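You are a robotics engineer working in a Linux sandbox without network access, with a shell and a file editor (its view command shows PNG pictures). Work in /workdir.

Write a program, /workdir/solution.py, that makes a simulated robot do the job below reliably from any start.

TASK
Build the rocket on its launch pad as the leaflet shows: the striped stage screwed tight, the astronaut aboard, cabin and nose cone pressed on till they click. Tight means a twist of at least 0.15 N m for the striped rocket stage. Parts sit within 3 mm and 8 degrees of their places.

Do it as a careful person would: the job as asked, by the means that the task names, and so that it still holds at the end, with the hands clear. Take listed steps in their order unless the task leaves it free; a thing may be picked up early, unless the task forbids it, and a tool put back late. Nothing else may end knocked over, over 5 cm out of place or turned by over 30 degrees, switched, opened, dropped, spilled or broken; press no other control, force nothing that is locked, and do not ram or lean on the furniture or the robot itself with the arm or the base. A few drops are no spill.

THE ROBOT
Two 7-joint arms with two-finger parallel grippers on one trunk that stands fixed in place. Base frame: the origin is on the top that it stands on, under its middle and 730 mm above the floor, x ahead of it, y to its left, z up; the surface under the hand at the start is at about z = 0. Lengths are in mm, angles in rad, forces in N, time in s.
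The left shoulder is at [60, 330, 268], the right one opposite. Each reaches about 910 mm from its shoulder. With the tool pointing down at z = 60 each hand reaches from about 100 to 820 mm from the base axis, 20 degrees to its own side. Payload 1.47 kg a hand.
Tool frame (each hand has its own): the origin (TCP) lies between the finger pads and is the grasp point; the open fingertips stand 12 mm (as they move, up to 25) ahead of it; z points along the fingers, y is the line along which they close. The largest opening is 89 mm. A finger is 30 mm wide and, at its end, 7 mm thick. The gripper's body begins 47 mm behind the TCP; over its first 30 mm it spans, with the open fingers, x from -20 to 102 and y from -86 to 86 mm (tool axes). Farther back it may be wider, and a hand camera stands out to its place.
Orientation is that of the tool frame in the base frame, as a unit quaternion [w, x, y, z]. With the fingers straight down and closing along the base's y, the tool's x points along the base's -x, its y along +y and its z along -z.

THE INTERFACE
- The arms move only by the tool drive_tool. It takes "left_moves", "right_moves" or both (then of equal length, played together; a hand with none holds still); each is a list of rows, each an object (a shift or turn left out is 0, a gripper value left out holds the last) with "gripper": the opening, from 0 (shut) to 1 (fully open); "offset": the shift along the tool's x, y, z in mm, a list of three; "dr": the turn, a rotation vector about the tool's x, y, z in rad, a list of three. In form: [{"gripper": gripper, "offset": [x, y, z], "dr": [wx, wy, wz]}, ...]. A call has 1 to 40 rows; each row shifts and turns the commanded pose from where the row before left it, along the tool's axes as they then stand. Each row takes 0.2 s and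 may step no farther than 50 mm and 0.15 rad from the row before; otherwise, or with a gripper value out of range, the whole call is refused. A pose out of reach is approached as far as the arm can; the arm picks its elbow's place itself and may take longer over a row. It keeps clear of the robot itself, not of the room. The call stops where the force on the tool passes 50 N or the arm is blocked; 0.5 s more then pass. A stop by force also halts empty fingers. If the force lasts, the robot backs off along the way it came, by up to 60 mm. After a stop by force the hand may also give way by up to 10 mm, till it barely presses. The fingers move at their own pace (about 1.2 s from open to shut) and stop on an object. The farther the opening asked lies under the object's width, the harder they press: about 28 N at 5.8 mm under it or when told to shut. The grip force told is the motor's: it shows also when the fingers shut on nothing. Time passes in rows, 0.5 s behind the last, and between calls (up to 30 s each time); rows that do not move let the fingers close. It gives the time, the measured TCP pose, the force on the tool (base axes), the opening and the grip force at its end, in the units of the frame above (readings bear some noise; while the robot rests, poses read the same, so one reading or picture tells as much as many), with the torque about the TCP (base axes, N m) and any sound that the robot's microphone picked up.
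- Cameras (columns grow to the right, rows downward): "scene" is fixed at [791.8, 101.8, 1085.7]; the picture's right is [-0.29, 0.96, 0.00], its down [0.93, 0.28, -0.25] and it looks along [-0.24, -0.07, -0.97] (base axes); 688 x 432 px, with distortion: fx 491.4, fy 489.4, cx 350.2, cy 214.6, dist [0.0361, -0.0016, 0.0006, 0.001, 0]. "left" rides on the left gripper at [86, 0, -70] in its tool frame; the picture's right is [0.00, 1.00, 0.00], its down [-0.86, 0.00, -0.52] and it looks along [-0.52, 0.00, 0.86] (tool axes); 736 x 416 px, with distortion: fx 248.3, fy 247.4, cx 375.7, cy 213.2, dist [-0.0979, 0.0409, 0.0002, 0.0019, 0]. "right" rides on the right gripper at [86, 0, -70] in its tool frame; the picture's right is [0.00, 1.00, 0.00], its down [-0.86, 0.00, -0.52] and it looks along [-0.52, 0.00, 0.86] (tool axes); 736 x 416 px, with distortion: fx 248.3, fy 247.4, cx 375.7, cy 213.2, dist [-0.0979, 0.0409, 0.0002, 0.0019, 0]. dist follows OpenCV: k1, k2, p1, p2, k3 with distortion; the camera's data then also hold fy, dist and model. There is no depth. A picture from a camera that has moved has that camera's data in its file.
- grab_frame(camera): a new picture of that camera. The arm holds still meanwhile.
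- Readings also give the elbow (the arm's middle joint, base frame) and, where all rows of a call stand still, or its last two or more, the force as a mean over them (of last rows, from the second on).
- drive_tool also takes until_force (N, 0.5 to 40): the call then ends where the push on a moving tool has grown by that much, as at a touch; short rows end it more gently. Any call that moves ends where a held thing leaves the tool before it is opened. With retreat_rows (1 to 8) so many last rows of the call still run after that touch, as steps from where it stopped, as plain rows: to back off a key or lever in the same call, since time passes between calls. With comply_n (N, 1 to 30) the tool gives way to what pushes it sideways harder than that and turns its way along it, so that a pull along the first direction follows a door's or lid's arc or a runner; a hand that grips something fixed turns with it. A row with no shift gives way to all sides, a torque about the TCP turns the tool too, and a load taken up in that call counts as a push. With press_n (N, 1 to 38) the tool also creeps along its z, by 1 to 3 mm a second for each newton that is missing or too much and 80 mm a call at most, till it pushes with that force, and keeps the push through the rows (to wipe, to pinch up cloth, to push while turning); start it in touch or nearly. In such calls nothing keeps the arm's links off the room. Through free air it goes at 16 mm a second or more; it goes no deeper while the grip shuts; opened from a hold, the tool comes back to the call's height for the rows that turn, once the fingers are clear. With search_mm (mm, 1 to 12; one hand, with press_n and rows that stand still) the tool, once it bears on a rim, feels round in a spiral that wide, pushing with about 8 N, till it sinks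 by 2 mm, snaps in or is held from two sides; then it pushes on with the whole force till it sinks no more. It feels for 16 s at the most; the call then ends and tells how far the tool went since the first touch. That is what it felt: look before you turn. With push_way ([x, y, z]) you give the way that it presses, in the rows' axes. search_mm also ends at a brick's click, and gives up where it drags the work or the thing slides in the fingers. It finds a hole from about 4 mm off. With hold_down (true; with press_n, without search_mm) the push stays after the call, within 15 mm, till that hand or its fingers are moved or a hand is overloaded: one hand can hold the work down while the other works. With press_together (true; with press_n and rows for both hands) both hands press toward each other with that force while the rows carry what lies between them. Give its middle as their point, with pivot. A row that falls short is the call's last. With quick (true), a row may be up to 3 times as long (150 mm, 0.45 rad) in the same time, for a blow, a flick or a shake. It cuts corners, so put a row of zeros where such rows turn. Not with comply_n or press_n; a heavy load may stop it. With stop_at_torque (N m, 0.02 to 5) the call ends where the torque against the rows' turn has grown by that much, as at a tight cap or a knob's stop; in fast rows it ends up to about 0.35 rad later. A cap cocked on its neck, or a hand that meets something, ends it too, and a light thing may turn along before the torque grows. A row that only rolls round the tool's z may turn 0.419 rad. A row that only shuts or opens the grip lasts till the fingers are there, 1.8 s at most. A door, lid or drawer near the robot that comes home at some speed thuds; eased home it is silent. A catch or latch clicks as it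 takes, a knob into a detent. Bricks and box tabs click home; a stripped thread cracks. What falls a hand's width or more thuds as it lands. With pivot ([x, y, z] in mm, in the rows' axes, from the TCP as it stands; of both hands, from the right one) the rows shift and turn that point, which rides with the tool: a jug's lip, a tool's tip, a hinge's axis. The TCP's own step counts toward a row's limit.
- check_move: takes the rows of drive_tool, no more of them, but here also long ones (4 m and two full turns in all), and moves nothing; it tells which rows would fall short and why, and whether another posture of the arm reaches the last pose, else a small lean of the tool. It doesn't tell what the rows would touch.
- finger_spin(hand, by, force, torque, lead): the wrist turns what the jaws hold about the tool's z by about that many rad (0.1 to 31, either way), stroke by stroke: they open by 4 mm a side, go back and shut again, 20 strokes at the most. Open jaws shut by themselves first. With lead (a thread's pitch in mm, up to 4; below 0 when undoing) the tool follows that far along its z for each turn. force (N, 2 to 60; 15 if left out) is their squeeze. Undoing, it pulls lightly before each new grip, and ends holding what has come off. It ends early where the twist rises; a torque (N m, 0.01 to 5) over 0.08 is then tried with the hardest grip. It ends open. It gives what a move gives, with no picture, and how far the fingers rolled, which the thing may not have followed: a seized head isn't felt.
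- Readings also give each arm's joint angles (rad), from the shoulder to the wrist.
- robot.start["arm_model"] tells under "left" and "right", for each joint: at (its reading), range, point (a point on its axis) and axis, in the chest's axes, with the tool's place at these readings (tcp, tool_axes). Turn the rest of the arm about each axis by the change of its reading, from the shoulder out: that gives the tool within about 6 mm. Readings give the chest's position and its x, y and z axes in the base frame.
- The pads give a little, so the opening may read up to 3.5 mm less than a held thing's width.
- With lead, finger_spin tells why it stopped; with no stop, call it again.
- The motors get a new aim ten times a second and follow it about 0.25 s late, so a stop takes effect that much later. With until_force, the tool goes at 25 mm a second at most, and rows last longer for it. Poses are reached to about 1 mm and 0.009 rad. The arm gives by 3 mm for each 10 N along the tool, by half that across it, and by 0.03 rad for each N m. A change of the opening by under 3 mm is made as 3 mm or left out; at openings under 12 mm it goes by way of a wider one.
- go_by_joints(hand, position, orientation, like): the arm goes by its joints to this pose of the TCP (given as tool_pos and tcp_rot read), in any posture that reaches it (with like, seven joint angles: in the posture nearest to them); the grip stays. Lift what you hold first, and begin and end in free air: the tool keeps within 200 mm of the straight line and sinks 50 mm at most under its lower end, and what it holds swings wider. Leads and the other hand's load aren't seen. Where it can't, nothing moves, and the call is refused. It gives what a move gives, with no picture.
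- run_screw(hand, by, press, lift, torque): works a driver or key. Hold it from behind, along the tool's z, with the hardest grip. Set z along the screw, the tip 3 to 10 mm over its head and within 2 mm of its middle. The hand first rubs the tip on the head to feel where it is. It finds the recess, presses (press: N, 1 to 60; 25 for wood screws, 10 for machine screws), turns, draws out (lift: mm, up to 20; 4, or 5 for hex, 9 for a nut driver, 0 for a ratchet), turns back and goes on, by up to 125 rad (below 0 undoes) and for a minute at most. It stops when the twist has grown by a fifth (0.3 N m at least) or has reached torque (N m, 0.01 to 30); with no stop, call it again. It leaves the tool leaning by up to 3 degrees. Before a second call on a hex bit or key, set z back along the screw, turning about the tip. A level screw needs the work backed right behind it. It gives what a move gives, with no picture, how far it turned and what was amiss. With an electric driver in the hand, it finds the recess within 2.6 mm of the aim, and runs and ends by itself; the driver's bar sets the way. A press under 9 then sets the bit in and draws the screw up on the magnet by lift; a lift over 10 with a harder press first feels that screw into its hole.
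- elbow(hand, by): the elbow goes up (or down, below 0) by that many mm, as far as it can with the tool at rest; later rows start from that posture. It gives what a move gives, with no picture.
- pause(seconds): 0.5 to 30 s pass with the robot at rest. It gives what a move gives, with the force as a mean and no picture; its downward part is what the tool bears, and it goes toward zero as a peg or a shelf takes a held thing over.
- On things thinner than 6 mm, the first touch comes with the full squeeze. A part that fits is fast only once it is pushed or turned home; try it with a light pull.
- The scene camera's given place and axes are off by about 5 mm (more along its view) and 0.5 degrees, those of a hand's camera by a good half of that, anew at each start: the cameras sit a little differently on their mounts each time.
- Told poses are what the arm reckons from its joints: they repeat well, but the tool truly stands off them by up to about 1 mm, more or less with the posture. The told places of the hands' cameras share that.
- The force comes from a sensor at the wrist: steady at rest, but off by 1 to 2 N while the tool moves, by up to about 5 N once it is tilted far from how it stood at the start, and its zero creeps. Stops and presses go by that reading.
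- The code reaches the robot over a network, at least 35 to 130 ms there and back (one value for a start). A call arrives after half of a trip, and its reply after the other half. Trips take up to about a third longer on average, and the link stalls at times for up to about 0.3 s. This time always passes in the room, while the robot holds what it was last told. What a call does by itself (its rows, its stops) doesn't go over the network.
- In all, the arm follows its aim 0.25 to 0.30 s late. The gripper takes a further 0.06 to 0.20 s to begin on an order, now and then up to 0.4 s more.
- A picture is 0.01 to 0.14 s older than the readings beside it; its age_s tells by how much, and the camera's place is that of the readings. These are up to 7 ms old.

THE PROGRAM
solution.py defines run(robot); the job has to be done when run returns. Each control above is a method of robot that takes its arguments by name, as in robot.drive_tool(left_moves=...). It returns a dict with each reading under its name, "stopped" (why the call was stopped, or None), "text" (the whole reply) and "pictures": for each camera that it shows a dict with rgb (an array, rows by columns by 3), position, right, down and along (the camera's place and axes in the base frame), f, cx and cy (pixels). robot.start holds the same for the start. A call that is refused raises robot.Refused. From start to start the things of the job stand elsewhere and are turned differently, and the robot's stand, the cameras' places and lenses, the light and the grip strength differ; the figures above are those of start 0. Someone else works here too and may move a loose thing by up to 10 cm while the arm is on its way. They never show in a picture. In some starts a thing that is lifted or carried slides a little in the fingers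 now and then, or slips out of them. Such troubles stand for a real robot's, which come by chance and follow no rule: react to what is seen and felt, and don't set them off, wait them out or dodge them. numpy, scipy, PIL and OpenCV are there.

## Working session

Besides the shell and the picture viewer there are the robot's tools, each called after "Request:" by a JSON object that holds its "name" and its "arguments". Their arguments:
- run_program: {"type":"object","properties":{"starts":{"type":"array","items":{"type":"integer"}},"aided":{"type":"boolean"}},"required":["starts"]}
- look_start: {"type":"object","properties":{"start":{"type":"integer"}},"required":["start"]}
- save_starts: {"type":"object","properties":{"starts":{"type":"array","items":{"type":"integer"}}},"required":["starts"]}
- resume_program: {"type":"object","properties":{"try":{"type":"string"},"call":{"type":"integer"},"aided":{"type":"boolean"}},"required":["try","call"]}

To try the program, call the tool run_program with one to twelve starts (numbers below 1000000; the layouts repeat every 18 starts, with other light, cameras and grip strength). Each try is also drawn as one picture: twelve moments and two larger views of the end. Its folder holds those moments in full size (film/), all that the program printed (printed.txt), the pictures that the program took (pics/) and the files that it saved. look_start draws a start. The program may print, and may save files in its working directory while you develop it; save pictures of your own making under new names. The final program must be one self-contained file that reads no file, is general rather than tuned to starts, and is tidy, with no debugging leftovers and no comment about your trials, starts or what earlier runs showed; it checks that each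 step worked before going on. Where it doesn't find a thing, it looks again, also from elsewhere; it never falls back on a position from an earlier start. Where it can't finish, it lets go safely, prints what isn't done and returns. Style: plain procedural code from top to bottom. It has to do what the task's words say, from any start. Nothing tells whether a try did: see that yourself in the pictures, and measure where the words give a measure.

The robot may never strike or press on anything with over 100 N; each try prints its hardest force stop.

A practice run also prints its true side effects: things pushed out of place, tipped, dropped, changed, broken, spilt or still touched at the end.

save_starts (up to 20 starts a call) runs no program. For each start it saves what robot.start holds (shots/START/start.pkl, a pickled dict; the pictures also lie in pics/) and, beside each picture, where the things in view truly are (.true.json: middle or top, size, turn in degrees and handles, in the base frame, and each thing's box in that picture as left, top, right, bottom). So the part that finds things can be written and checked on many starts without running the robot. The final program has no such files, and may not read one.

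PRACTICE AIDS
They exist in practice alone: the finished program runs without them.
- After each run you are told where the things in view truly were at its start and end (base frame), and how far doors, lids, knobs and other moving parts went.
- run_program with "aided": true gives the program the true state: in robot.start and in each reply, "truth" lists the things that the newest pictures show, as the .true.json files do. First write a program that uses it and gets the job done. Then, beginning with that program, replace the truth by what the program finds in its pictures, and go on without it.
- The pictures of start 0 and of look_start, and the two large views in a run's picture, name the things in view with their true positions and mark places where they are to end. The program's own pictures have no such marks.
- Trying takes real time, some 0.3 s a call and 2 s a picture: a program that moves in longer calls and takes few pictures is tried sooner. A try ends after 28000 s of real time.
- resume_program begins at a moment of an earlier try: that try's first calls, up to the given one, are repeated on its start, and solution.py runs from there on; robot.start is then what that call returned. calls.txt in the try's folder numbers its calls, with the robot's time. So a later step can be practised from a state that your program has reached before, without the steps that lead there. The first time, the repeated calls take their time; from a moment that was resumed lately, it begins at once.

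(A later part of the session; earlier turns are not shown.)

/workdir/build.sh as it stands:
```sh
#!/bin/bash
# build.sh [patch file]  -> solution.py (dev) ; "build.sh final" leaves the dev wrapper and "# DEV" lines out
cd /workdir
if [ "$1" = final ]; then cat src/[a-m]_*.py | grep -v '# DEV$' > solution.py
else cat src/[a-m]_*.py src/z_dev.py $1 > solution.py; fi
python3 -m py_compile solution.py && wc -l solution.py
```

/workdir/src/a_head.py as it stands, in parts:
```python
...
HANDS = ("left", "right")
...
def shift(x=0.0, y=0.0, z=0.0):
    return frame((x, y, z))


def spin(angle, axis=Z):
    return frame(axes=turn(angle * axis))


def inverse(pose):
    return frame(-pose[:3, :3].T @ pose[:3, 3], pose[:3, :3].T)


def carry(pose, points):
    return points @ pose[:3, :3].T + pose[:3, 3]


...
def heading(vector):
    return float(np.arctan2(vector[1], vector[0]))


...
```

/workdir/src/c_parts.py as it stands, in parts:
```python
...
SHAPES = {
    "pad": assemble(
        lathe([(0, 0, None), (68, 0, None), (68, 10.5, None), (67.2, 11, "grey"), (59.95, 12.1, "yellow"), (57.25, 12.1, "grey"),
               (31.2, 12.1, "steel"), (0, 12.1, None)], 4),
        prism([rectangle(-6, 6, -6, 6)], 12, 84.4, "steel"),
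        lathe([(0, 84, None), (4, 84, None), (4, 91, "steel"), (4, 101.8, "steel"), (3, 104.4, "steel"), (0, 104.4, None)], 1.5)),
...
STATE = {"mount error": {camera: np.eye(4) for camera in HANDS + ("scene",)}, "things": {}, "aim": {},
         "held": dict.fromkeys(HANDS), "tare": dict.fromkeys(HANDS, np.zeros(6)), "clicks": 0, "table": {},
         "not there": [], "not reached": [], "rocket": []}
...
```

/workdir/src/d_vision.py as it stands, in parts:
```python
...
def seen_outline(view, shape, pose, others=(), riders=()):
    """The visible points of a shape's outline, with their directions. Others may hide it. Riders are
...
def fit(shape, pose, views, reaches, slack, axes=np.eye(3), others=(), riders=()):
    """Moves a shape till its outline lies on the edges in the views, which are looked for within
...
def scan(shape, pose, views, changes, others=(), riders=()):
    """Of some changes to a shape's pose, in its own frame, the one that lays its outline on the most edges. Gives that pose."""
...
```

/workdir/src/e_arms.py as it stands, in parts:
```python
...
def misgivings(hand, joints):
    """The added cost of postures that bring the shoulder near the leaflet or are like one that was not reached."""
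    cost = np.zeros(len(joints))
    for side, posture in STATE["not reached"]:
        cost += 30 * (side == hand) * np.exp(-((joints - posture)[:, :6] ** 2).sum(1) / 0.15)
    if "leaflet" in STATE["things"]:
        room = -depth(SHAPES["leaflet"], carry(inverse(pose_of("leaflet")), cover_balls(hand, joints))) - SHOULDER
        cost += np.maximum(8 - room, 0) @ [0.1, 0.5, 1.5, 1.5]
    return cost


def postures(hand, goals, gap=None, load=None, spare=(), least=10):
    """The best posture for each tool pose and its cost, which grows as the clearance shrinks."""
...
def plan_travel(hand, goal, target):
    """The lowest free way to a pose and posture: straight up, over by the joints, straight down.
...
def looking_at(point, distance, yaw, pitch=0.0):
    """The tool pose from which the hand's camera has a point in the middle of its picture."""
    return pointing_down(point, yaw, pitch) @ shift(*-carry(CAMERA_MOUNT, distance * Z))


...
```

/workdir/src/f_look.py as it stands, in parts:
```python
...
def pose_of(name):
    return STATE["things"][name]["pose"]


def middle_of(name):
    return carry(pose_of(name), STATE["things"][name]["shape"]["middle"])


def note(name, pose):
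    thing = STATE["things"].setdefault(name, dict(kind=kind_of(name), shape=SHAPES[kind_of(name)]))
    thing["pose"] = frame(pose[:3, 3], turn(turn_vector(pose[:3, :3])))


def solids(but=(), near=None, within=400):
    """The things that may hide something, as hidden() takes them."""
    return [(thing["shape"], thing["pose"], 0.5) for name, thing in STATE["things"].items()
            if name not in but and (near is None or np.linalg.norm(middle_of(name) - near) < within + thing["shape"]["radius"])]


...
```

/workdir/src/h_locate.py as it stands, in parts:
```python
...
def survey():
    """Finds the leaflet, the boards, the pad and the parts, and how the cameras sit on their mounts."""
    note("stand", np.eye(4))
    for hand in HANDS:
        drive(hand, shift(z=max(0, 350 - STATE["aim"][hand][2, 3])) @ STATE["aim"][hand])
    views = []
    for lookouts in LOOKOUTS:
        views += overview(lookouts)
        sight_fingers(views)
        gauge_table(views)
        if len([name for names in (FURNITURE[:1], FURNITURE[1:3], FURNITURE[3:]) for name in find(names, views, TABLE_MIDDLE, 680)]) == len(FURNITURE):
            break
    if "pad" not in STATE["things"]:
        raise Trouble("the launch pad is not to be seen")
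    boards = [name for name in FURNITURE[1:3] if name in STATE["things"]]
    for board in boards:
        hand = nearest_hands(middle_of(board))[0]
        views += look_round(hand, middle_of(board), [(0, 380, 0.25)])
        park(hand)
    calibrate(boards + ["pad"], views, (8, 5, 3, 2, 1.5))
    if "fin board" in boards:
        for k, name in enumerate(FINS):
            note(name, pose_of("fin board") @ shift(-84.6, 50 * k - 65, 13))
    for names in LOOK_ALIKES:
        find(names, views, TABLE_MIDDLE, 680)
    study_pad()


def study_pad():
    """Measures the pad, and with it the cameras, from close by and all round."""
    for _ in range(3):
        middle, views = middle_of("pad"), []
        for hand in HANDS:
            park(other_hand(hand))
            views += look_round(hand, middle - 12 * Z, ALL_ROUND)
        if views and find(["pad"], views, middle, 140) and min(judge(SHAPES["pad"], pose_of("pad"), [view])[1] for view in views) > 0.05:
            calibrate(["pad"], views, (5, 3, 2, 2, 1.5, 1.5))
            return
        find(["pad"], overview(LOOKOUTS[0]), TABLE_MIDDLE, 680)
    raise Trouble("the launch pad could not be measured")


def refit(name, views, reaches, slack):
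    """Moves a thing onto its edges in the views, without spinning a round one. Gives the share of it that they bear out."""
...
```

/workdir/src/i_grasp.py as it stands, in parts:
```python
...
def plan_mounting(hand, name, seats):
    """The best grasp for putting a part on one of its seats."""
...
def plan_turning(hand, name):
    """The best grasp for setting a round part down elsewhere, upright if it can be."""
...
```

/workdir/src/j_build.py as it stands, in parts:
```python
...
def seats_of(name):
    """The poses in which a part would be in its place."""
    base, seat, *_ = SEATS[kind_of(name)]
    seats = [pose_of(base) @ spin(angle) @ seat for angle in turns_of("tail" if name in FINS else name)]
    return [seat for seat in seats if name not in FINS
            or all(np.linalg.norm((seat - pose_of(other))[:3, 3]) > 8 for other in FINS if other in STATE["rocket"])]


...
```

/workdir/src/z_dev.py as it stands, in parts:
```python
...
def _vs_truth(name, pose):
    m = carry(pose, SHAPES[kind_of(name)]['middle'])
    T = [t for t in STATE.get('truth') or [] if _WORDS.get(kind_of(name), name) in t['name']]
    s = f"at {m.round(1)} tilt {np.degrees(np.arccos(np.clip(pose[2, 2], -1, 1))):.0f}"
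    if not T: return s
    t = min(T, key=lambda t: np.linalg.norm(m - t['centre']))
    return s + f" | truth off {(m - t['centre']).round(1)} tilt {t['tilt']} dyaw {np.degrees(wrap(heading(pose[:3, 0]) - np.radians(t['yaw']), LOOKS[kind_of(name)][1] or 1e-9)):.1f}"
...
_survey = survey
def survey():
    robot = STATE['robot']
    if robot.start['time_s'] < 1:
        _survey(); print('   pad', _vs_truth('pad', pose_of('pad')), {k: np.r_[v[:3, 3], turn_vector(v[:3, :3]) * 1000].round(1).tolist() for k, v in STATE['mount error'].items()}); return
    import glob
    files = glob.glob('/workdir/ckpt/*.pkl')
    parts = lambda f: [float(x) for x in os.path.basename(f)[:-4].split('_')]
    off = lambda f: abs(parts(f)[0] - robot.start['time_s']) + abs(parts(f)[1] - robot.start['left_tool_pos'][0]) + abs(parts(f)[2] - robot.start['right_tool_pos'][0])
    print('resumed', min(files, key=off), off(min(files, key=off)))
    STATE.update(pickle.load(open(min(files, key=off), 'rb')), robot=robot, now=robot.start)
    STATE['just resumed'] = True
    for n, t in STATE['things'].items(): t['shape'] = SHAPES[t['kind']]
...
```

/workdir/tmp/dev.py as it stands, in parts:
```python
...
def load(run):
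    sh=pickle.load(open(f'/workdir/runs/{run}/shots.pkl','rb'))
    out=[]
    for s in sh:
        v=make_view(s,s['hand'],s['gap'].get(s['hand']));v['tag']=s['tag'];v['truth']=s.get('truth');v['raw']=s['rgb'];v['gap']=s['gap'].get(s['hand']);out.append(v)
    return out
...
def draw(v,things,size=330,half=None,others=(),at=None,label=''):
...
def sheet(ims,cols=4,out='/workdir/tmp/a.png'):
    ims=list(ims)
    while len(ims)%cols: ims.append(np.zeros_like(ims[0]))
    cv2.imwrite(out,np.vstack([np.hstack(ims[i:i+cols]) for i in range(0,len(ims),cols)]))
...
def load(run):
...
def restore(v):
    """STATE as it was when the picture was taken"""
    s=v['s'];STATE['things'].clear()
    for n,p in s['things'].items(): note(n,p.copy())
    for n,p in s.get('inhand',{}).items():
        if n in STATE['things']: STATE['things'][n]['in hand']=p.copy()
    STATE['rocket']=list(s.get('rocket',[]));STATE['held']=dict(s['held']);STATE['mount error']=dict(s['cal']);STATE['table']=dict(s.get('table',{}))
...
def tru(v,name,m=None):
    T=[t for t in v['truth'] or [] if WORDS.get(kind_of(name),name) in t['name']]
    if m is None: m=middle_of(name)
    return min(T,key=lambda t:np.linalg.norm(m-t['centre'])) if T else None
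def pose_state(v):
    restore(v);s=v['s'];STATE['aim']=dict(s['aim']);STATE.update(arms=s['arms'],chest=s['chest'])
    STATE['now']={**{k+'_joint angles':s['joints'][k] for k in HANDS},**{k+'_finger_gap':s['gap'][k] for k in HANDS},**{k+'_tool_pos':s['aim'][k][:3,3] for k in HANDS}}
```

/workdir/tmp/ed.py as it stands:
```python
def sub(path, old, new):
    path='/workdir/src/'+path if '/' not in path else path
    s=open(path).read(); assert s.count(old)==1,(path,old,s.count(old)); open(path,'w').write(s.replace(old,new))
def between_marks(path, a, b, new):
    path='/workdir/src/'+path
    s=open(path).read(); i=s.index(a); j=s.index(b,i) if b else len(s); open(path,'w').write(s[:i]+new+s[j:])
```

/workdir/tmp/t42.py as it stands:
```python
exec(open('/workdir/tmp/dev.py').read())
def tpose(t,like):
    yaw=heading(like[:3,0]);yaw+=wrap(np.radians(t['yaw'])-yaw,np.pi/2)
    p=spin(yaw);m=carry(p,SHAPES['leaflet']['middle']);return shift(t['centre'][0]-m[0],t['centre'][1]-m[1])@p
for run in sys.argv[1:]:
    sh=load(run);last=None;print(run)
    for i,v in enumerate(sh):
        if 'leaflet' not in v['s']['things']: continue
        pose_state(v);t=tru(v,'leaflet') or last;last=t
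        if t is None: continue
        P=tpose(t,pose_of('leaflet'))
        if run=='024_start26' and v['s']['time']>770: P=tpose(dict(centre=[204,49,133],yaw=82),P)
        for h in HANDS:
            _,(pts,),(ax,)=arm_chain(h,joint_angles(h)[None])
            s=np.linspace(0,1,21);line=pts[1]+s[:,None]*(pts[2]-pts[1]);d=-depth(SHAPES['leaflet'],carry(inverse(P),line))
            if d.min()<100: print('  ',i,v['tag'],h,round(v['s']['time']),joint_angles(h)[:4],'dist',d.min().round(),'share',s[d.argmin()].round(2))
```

```bash
cd /workdir && ls runs/024_start29 runs/024_start29/film; python - <<'EOF'
import cv2,glob
f=sorted(glob.glob('/workdir/runs/024_start29/film/*'))
print(f)
EOF
```

```text
runs/024_start29:
calls.txt
film
film.png
log.txt
pics
printed.txt
shots.pkl
solution.py

runs/024_start29/film:
00_0s.png
01_25s.png
02_83s.png
03_107s.png
04_136s.png
05_193s.png
06_241s.png
07_334s.png
08_417s.png
09_516s.png
10_706s.png
11_761s.png
['/workdir/runs/024_start29/film/00_0s.png', '/workdir/runs/024_start29/film/01_25s.png', '/workdir/runs/024_start29/film/02_83s.png', '/workdir/runs/024_start29/film/03_107s.png', '/workdir/runs/024_start29/film/04_136s.png', '/workdir/runs/024_start29/film/05_193s.png', '/workdir/runs/024_start29/film/06_241s.png', '/workdir/runs/024_start29/film/07_334s.png', '/workdir/runs/024_start29/film/08_417s.png', '/workdir/runs/024_start29/film/09_516s.png', '/workdir/runs/024_start29/film/10_706s.png', '/workdir/runs/024_start29/film/11_761s.png']
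```

View /workdir/runs/024_start29/film.png

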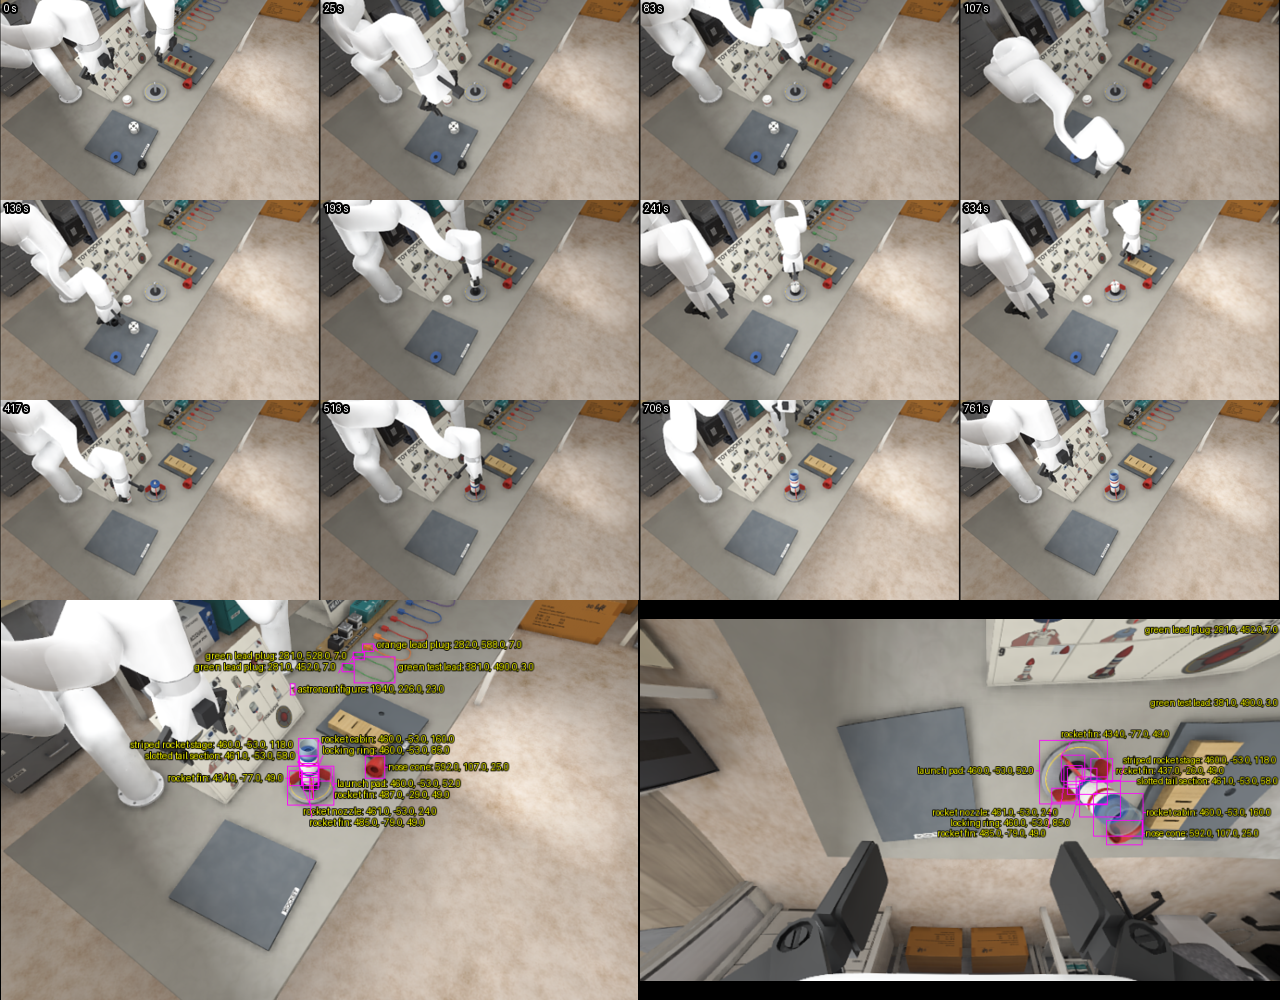

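```bash
cd /workdir && cat > tmp/t47.py <<'EOF'
exec(open('/workdir/tmp/dev.py').read())
sh=load('024_start29');v=sh[85];pose_state(v)
print(middle_of('astronaut'),pose_of('leaflet')[:3,3],np.degrees(heading(pose_of('leaflet')[:3,0])),[tru(u,'leaflet') for u in sh if tru(u,'leaflet')][0])
print(STATE['arms']['left']['range'],STATE['arms']['left']['point'])
note('astronaut',shift(194,226,0))
p=middle_of('astronaut');names=['table','arm']+list(STATE['things'])
for h in HANDS: STATE['now'][h+'_finger_gap']=89
print(STATE['aim'])
for hand in HANDS:
    t=time.time()
    stations = np.array(list(itertools.product((180, 230, 290), np.arange(12) * np.pi / 6, (-0.2, 0.1, 0.4, 0.65))))
    choices = np.array([looking_at(p, *station) for station in stations])
    q,c=postures(hand,choices,least=10)
    for k in np.argsort(c)[:12]:
        print(hand,stations[k],choices[k][:3,3],q[k],round(c[k],1),np.isfinite(c[k]) and plan_travel(hand,choices[k],q[k]) is not None)
    print(time.time()-t)
    r=plan_mounting(hand,'astronaut',seats_of('astronaut'));print(hand,'mount',r[0],r[-1])
    r=plan_turning(hand,'astronaut');print(hand,'turn',r[0],r[-1], (pose_of('astronaut')@r[1])[:3] if len(r)>1 else '')
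    print(time.time()-t)
EOF
python tmp/t47.py
```

```text
[196.4  229.    25.36] [184.7  -33.8    0.11] 92.28335925429792 {'name': 'toy rocket leaflet', 'centre': [193.0, -36.0, 133.0], 'size': [420.0, 193.0, 265.0], 'yaw': 93.0, 'tilt': 0, 'foot_top_z': [0.0, 265.0]}
[[-3.05433, 3.05433], [-2.02458, 2.05949], [-3.05433, 3.05433], [-0.05236, 3.15905], [-3.05433, 3.05433], [-1.65806, 3.10669], [-3.05433, 3.05433]] [[60.0, 330.0, 0.0], [60.0, 330.0, 0.0], [78.4, 320.6, 292.3], [121.1, 290.2, 288.6], [397.7, 92.4, 201.0], [397.7, 92.4, 201.0], [459.8, 48.2, 104.1]]
{'left': array([[  0.96,   0.29,   0.  , 400.6 ],
       [  0.29,  -0.96,   0.  , 429.7 ],
       [  0.  ,   0.  ,  -1.  , 320.8 ],
       [  0.  ,   0.  ,   0.  ,   1.  ]]), 'right': array([[  0.74,   0.67,  -0.  , 461.6 ],
       [  0.67,  -0.74,   0.01, -52.5 ],
       [  0.  ,  -0.01,  -1.  , 226.8 ],
       [  0.  ,   0.  ,   0.  ,   1.  ]])}
left [290.     2.62  -0.2 ] [278.94 176.94 184.95] [ 0.6  -0.49  0.    2.6   0.02  1.23  0.07] 0.2 True
left [290.     3.14  -0.2 ] [292.08 226.   184.95] [ 0.36 -0.56  0.    2.65  0.07  1.24  0.33] 0.4 True
left [290.     3.67  -0.2 ] [278.94 275.06 184.95] [ 0.13 -0.72  0.    2.75  0.13  1.27  0.6 ] 0.8 True
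left [290.     2.09  -0.2 ] [243.02 141.03 184.95] [ 0.84 -0.51  0.    2.62 -0.04  1.23 -0.19] 1.0 True
left [290.     0.52   0.65] [243.25 254.46 203.6 ] [ 0.78 -0.62 -0.7   2.6   0.06  1.53 -2.36] 1.1 True
left [230.     3.14  -0.2 ] [251.47 226.   140.78] [ 0.42 -0.65  0.    2.84  0.09  1.14  0.37] 1.2 True
left [290.    0.    0.4] [204.43 226.   212.06] [ 1.28 -0.98 -0.7   2.67 -0.25  1.59 -2.2 ] 1.4 True
left [290.     4.19  -0.2 ] [243.02 310.97 184.95] [-0.1  -0.99  0.    2.89  0.17  1.36  0.9 ] 1.4 True
left [290.     0.52   0.4 ] [203.03 231.23 212.06] [ 0.22 -0.87  0.    2.76  0.27  1.55 -2.44] 1.5 True
left [290.     2.62   0.1 ] [233.7  203.06 206.71] [ 0.64 -1.09  0.    2.9  -0.01  1.24  0.12] 1.5 True
left [290.     1.05   0.65] [222.42 275.29 203.6 ] [-0.31 -0.74  0.    2.77  0.42  1.62 -2.49] 1.6 True
left [230.     0.52   0.65] [237.73 251.27 143.93] [ 0.73 -0.5  -0.7   2.71  0.09  1.34 -2.48] 1.7 True
0.5784013271331787
left mount inf inf
left turn 6.790153593807595 [ 0.1  -0.26  0.    2.84  0.38  1.1   0.36] [[  0.71   0.5   -0.49 203.71]
 [  0.41  -0.87  -0.28 231.61]
 [ -0.56   0.    -0.83  35.39]]
6.062736511230469
right [290.     3.67   0.1 ] [233.7  248.94 206.71] [ 1.3   0.42  0.    1.57 -0.08  1.08  0.81] 0.1 True
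right [290.     3.14  -0.2 ] [292.08 226.   184.95] [1.11 0.56 0.   1.39 0.19 1.29 1.05] 0.2 True
right [230.     3.14  -0.2 ] [251.47 226.   140.78] [1.17 0.54 0.   1.56 0.2  1.14 1.08] 0.2 True
right [290.     3.14   0.1 ] [239.84 226.   206.71] [ 1.29  0.38  0.    1.62 -0.11  1.12  1.34] 0.2 True
right [290.     2.62  -0.2 ] [278.94 176.94 184.95] [1.09 0.3  0.   1.79 0.23 1.05 1.5 ] 0.3 True
right [290.     2.62   0.1 ] [233.7  203.06 206.71] [ 1.29  0.34  0.    1.66 -0.11  1.17  1.86] 0.4 True
right [290.     5.76   0.65] [243.25 197.54 203.6 ] [ 1.    0.33  0.    1.78  0.72  1.17 -1.95] 0.6 True
right [290.     2.09  -0.2 ] [243.02 141.03 184.95] [1.14 0.09 0.   2.1  0.22 0.85 2.05] 1.2 True
right [180.     3.67  -0.2 ] [214.45 237.83 103.98] [1.26 0.64 0.   1.48 0.14 1.17 0.67] 1.9 True
right [230.     3.67  -0.2 ] [243.76 254.75 140.78] [1.22 0.7  0.   1.27 0.13 1.32 0.65] 2.2 True
right [290.     0.52   0.4 ] [203.03 231.23 212.06] [ 1.21  0.69  0.    1.1   0.25  1.66 -2.47] 4.3 True
right [180.    0.    0.4] [220.16 226.   103.19] [0. 0. 0. 0. 0. 0. 0.] inf False
1.0893349647521973
right mount inf inf
right turn inf inf 
2.323779344558716
```

```bash
cd /workdir && cat tmp/all15.sh tmp/all27.sh; cat > tmp/t48.py <<'EOF'
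exec(open('/workdir/tmp/t42.py').read().split('for run in')[0])
runs=sys.argv[1:]
ims=[]
for run in runs:
    sh=load(run);n=[i for i,v in enumerate(sh) if v['tag'].startswith('locate')][0];restore(sh[n])
    t=[tru(u,'leaflet') for u in sh if tru(u,'leaflet')][0]
    views=sh[:n]
    def err(P): 
        T=tpose(t,P);d=inverse(T)@P;return np.r_[d[:2,3],np.degrees(heading(d[:3,0]))].round(1)
    P=pose_of('leaflet');shape=SHAPES['leaflet'];others=solids(['leaflet']);t0=time.time();e=[err(P)]
    for changes in ([shift(0,y)@spin(a) for y in np.arange(-30,31,2) for a in np.arange(-.12,.121,.01)],[shift(x) for x in np.arange(-80,81,2)]):
        P=scan(shape,P,views,np.array(changes),others);e.append(err(P))
    P=fit(shape,P,views,(3,2),(5,5,.3,.002,.002,.05),others=others);e.append(err(P))
    print(run,*e,round(time.time()-t0,1))
    if len(runs)==1:
        for v in views:
            if len(seen_outline(v,shape,P,others)[0])>30: ims.append(draw(v,[(shape,tpose(t,P))],size=400,half=380,at=carry(inverse(np.eye(4)),v['told'][:3,3]+300*v['told'][:3,2])))
        sheet(ims[:12],4)
EOF
python tmp/t48.py 024_start26 024_start27 024_start28 024_start29 022_start24 022_start25 020_start22 020_start23 023_start42 023_start44 023_start45 023_start47;python tmp/t48.py 024_start27
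```

```text
cd /workdir; export OMP_NUM_THREADS=1
python3 tmp/t15.py 18 19 20 21 22 23 24 25 26 > tmp/o1.txt 2>&1 & python3 tmp/t15.py 27 28 29 30 31 32 33 34 35 > tmp/o2.txt 2>&1; wait; cat tmp/o1.txt tmp/o2.txt
cd /workdir; export OMP_NUM_THREADS=1
python3 tmp/t27.py $1 18 19 20 21 22 23 24 25 26 > tmp/o1.txt 2>&1 & python3 tmp/t27.py $1 27 28 29 30 31 32 33 34 35 > tmp/o2.txt 2>&1; wait; paste tmp/o1.txt tmp/o2.txt
024_start26 [-2.1  2.5  0. ] [-2.1  2.5  0. ] [-0.1  2.5  0. ] [-0.1  1.6 -0. ] 0.3
024_start27 [53.8  0.3  0.5] [53.7  4.3 -0. ] [-4.3  4.4 -0. ] [-2.6  3.3  0.2] 0.3
024_start28 [-2.2  2.7  1.1] [-2.3  4.7  1.1] [-0.3  4.7  1.1] [-0.3  2.9  0.8] 0.3
024_start29 [ 2.6  8.2 -0.7] [2.6 2.2 0.4] [0.6 2.2 0.4] [-0.2  1.   0.4] 0.3
022_start24 [-0.   0.7  0.1] [-0.   2.7 -0.5] [-0.   2.7 -0.5] [ 0.8  2.3 -0.4] 0.3
022_start25 [-0.   0.4  0.6] [-0.   2.4  0.1] [-0.   2.4  0.1] [-0.9  1.2  0.2] 0.3
020_start22 [ 1.3  3.3 -1. ] [ 1.3  1.3 -0.4] [-0.7  1.4 -0.4] [-0.4  0.3 -0.5] 0.3
020_start23 [-0.5 14.8  5. ] [ 0.6  2.9 -0.1] [-1.4  2.9 -0.1] [-1.7  1.8 -0.2] 0.3
023_start42 [0.9 5.6 0.3] [ 0.9  1.6 -0.3] [-1.1  1.6 -0.3] [-0.5  0.3 -0.3] 0.3
023_start44 [ 7.2 12.1  1.2] [ 7.3  4.1 -0.6] [ 1.3  4.2 -0.6] [ 1.6  2.4 -0.5] 0.3
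023_start45 [-1.4 -1.   0.8] [-1.5  1.   0.2] [-1.5  1.   0.2] [-1.9  0.3  0.2] 0.5
023_start47 [-0.8  6.7 -1.1] [-0.9  2.7 -0.5] [ 1.1  2.7 -0.5] [ 0.9  1.9 -0.5] 0.4
024_start27 [53.8  0.3  0.5] [53.7  4.3 -0. ] [-4.3  4.4 -0. ] [-2.6  3.3  0.2] 0.3
```

View /workdir/tmp/a.png

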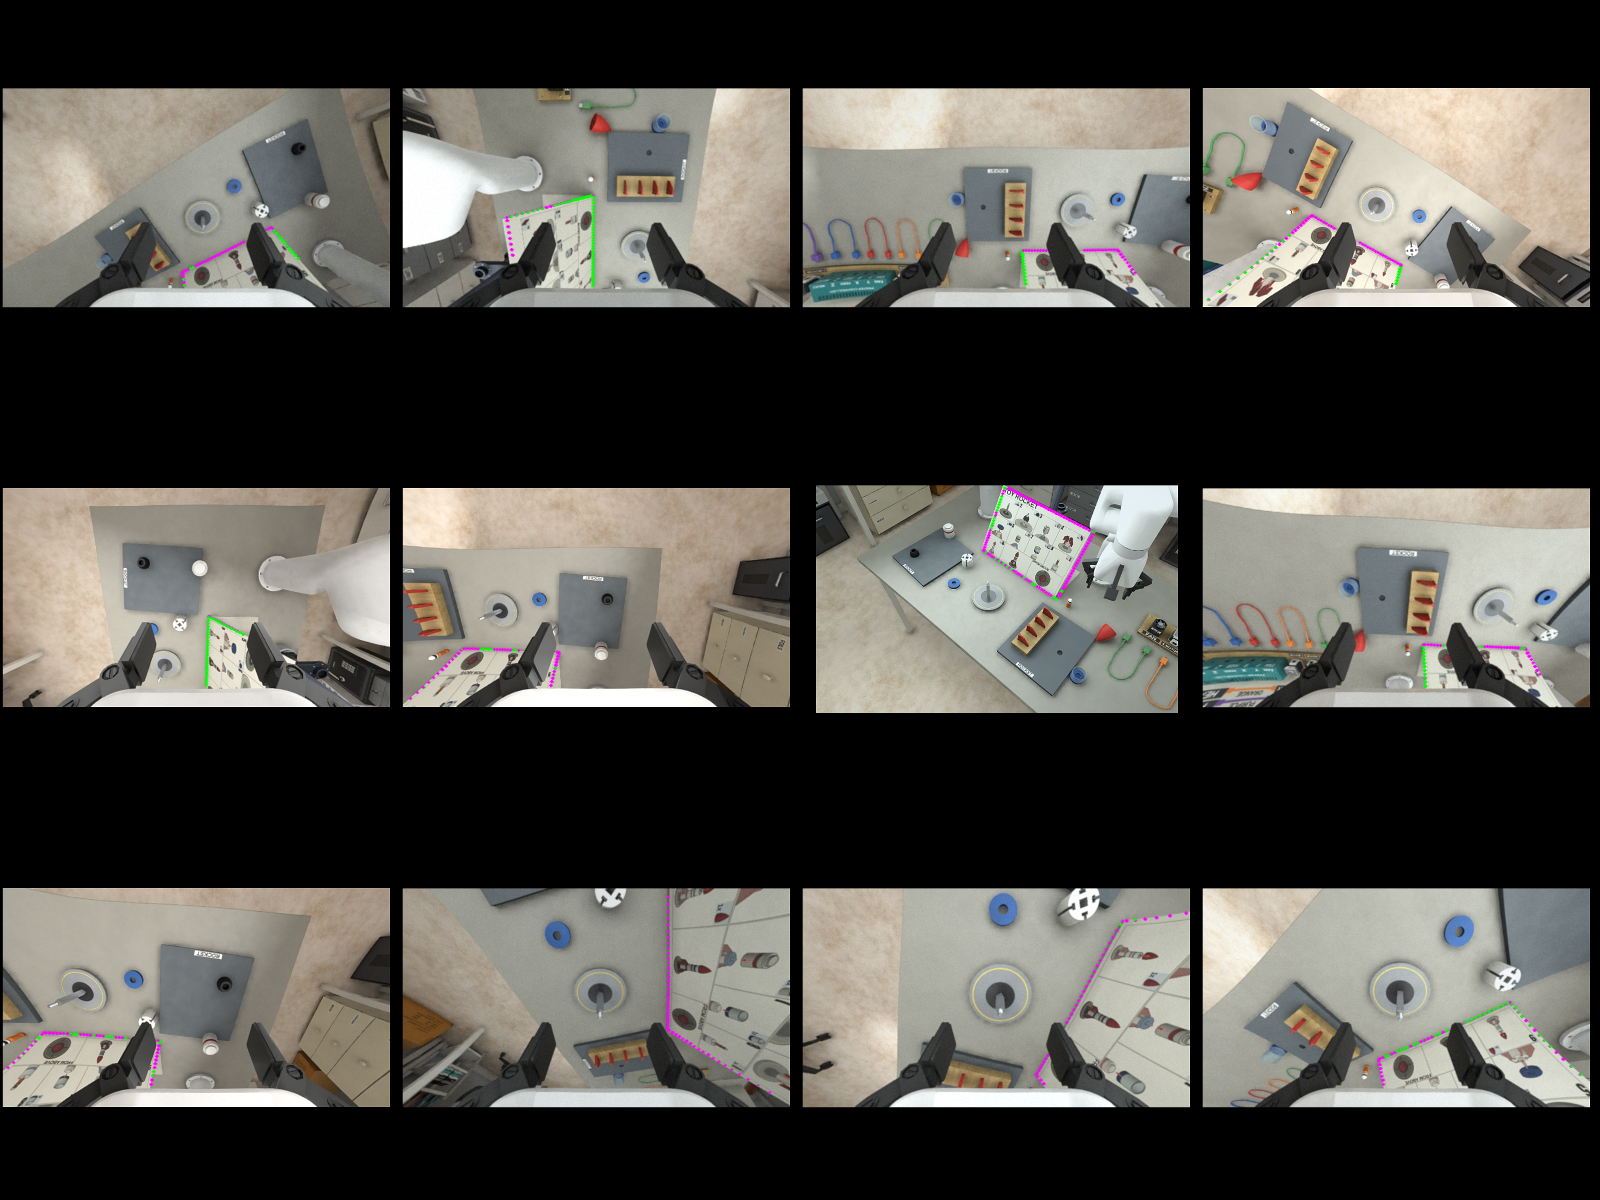

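```bash
cd /workdir && python - <<'EOF'
exec(open('tmp/ed.py').read())
sub('h_locate.py','''    if "fin board" in boards:
''','''    if "leaflet" in STATE["things"]:
        align_leaflet(views)
    if "fin board" in boards:
''')
sub('h_locate.py','''def study_pad():''','''def align_leaflet(views):
    """Slides and turns the leaflet onto its edges: the arms pass close by it."""
    for changes in ([shift(0, y) @ spin(angle) for y in range(-30, 31, 2) for angle in np.arange(-0.12, 0.125, 0.01)],
                    [shift(x) for x in range(-80, 81, 2)]):
        note("leaflet", scan(SHAPES["leaflet"], pose_of("leaflet"), views, np.array(changes)))
    refit("leaflet", views, (3, 2), (5, 5, 0.3, 0.002, 0.002, 0.05))


def study_pad():''')
sub('z_dev.py',"""_survey(); print('   pad',""","""_survey(); print('   leaflet', _vs_truth('leaflet', pose_of('leaflet'))); print('   pad',""")
EOF
cat > tmp/t49.py <<'EOF'
exec(open('/workdir/tmp/t42.py').read().split('for run in')[0])
for run in sys.argv[1:]:
    sh=load(run);n=[i for i,v in enumerate(sh) if v['tag'].startswith('study')][0];restore(sh[n])
    t=[tru(u,'leaflet') for u in sh if tru(u,'leaflet')][0]
    def err(P): 
        T=tpose(t,P);d=inverse(T)@P;return np.r_[d[:2,3],np.degrees(heading(d[:3,0]))].round(1)
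    e=err(pose_of('leaflet'));align_leaflet(sh[:n]);print(run,n,e,err(pose_of('leaflet')))
EOF
python tmp/t49.py 024_start26 024_start27 024_start28 024_start29 022_start24 022_start25 020_start22 020_start23 023_start42 023_start44 023_start45 023_start47
bash build.sh
```

```text
024_start26 9 [-2.1  2.5  0. ] [0.3 0.2 0.2]
024_start27 9 [53.8  0.3  0.5] [-2.2  5.1  0.1]
024_start28 9 [-2.2  2.7  1.1] [-1.   0.8  0.9]
024_start29 9 [ 2.6  8.2 -0.7] [2.2 1.3 0.1]
022_start24 9 [-0.   0.7  0.1] [ 1.   3.5 -0.6]
022_start25 9 [-0.   0.4  0.6] [ 0.1 -0.1  0.3]
020_start22 9 [ 1.3  3.3 -1. ] [-0.1  0.5 -0.3]
020_start23 9 [-0.5 14.8  5. ] [-1.3 -0.1  0.3]
023_start42 9 [0.9 5.6 0.3] [-0.7  0.3 -0.2]
023_start44 9 [ 7.2 12.1  1.2] [1.4 3.  0.2]
023_start45 17 [-1.4 -1.   0.8] [-1.2 -0.3  0.3]
023_start47 9 [-0.8  6.7 -1.1] [-0.4  2.3  0.3]
1968 solution.py
```

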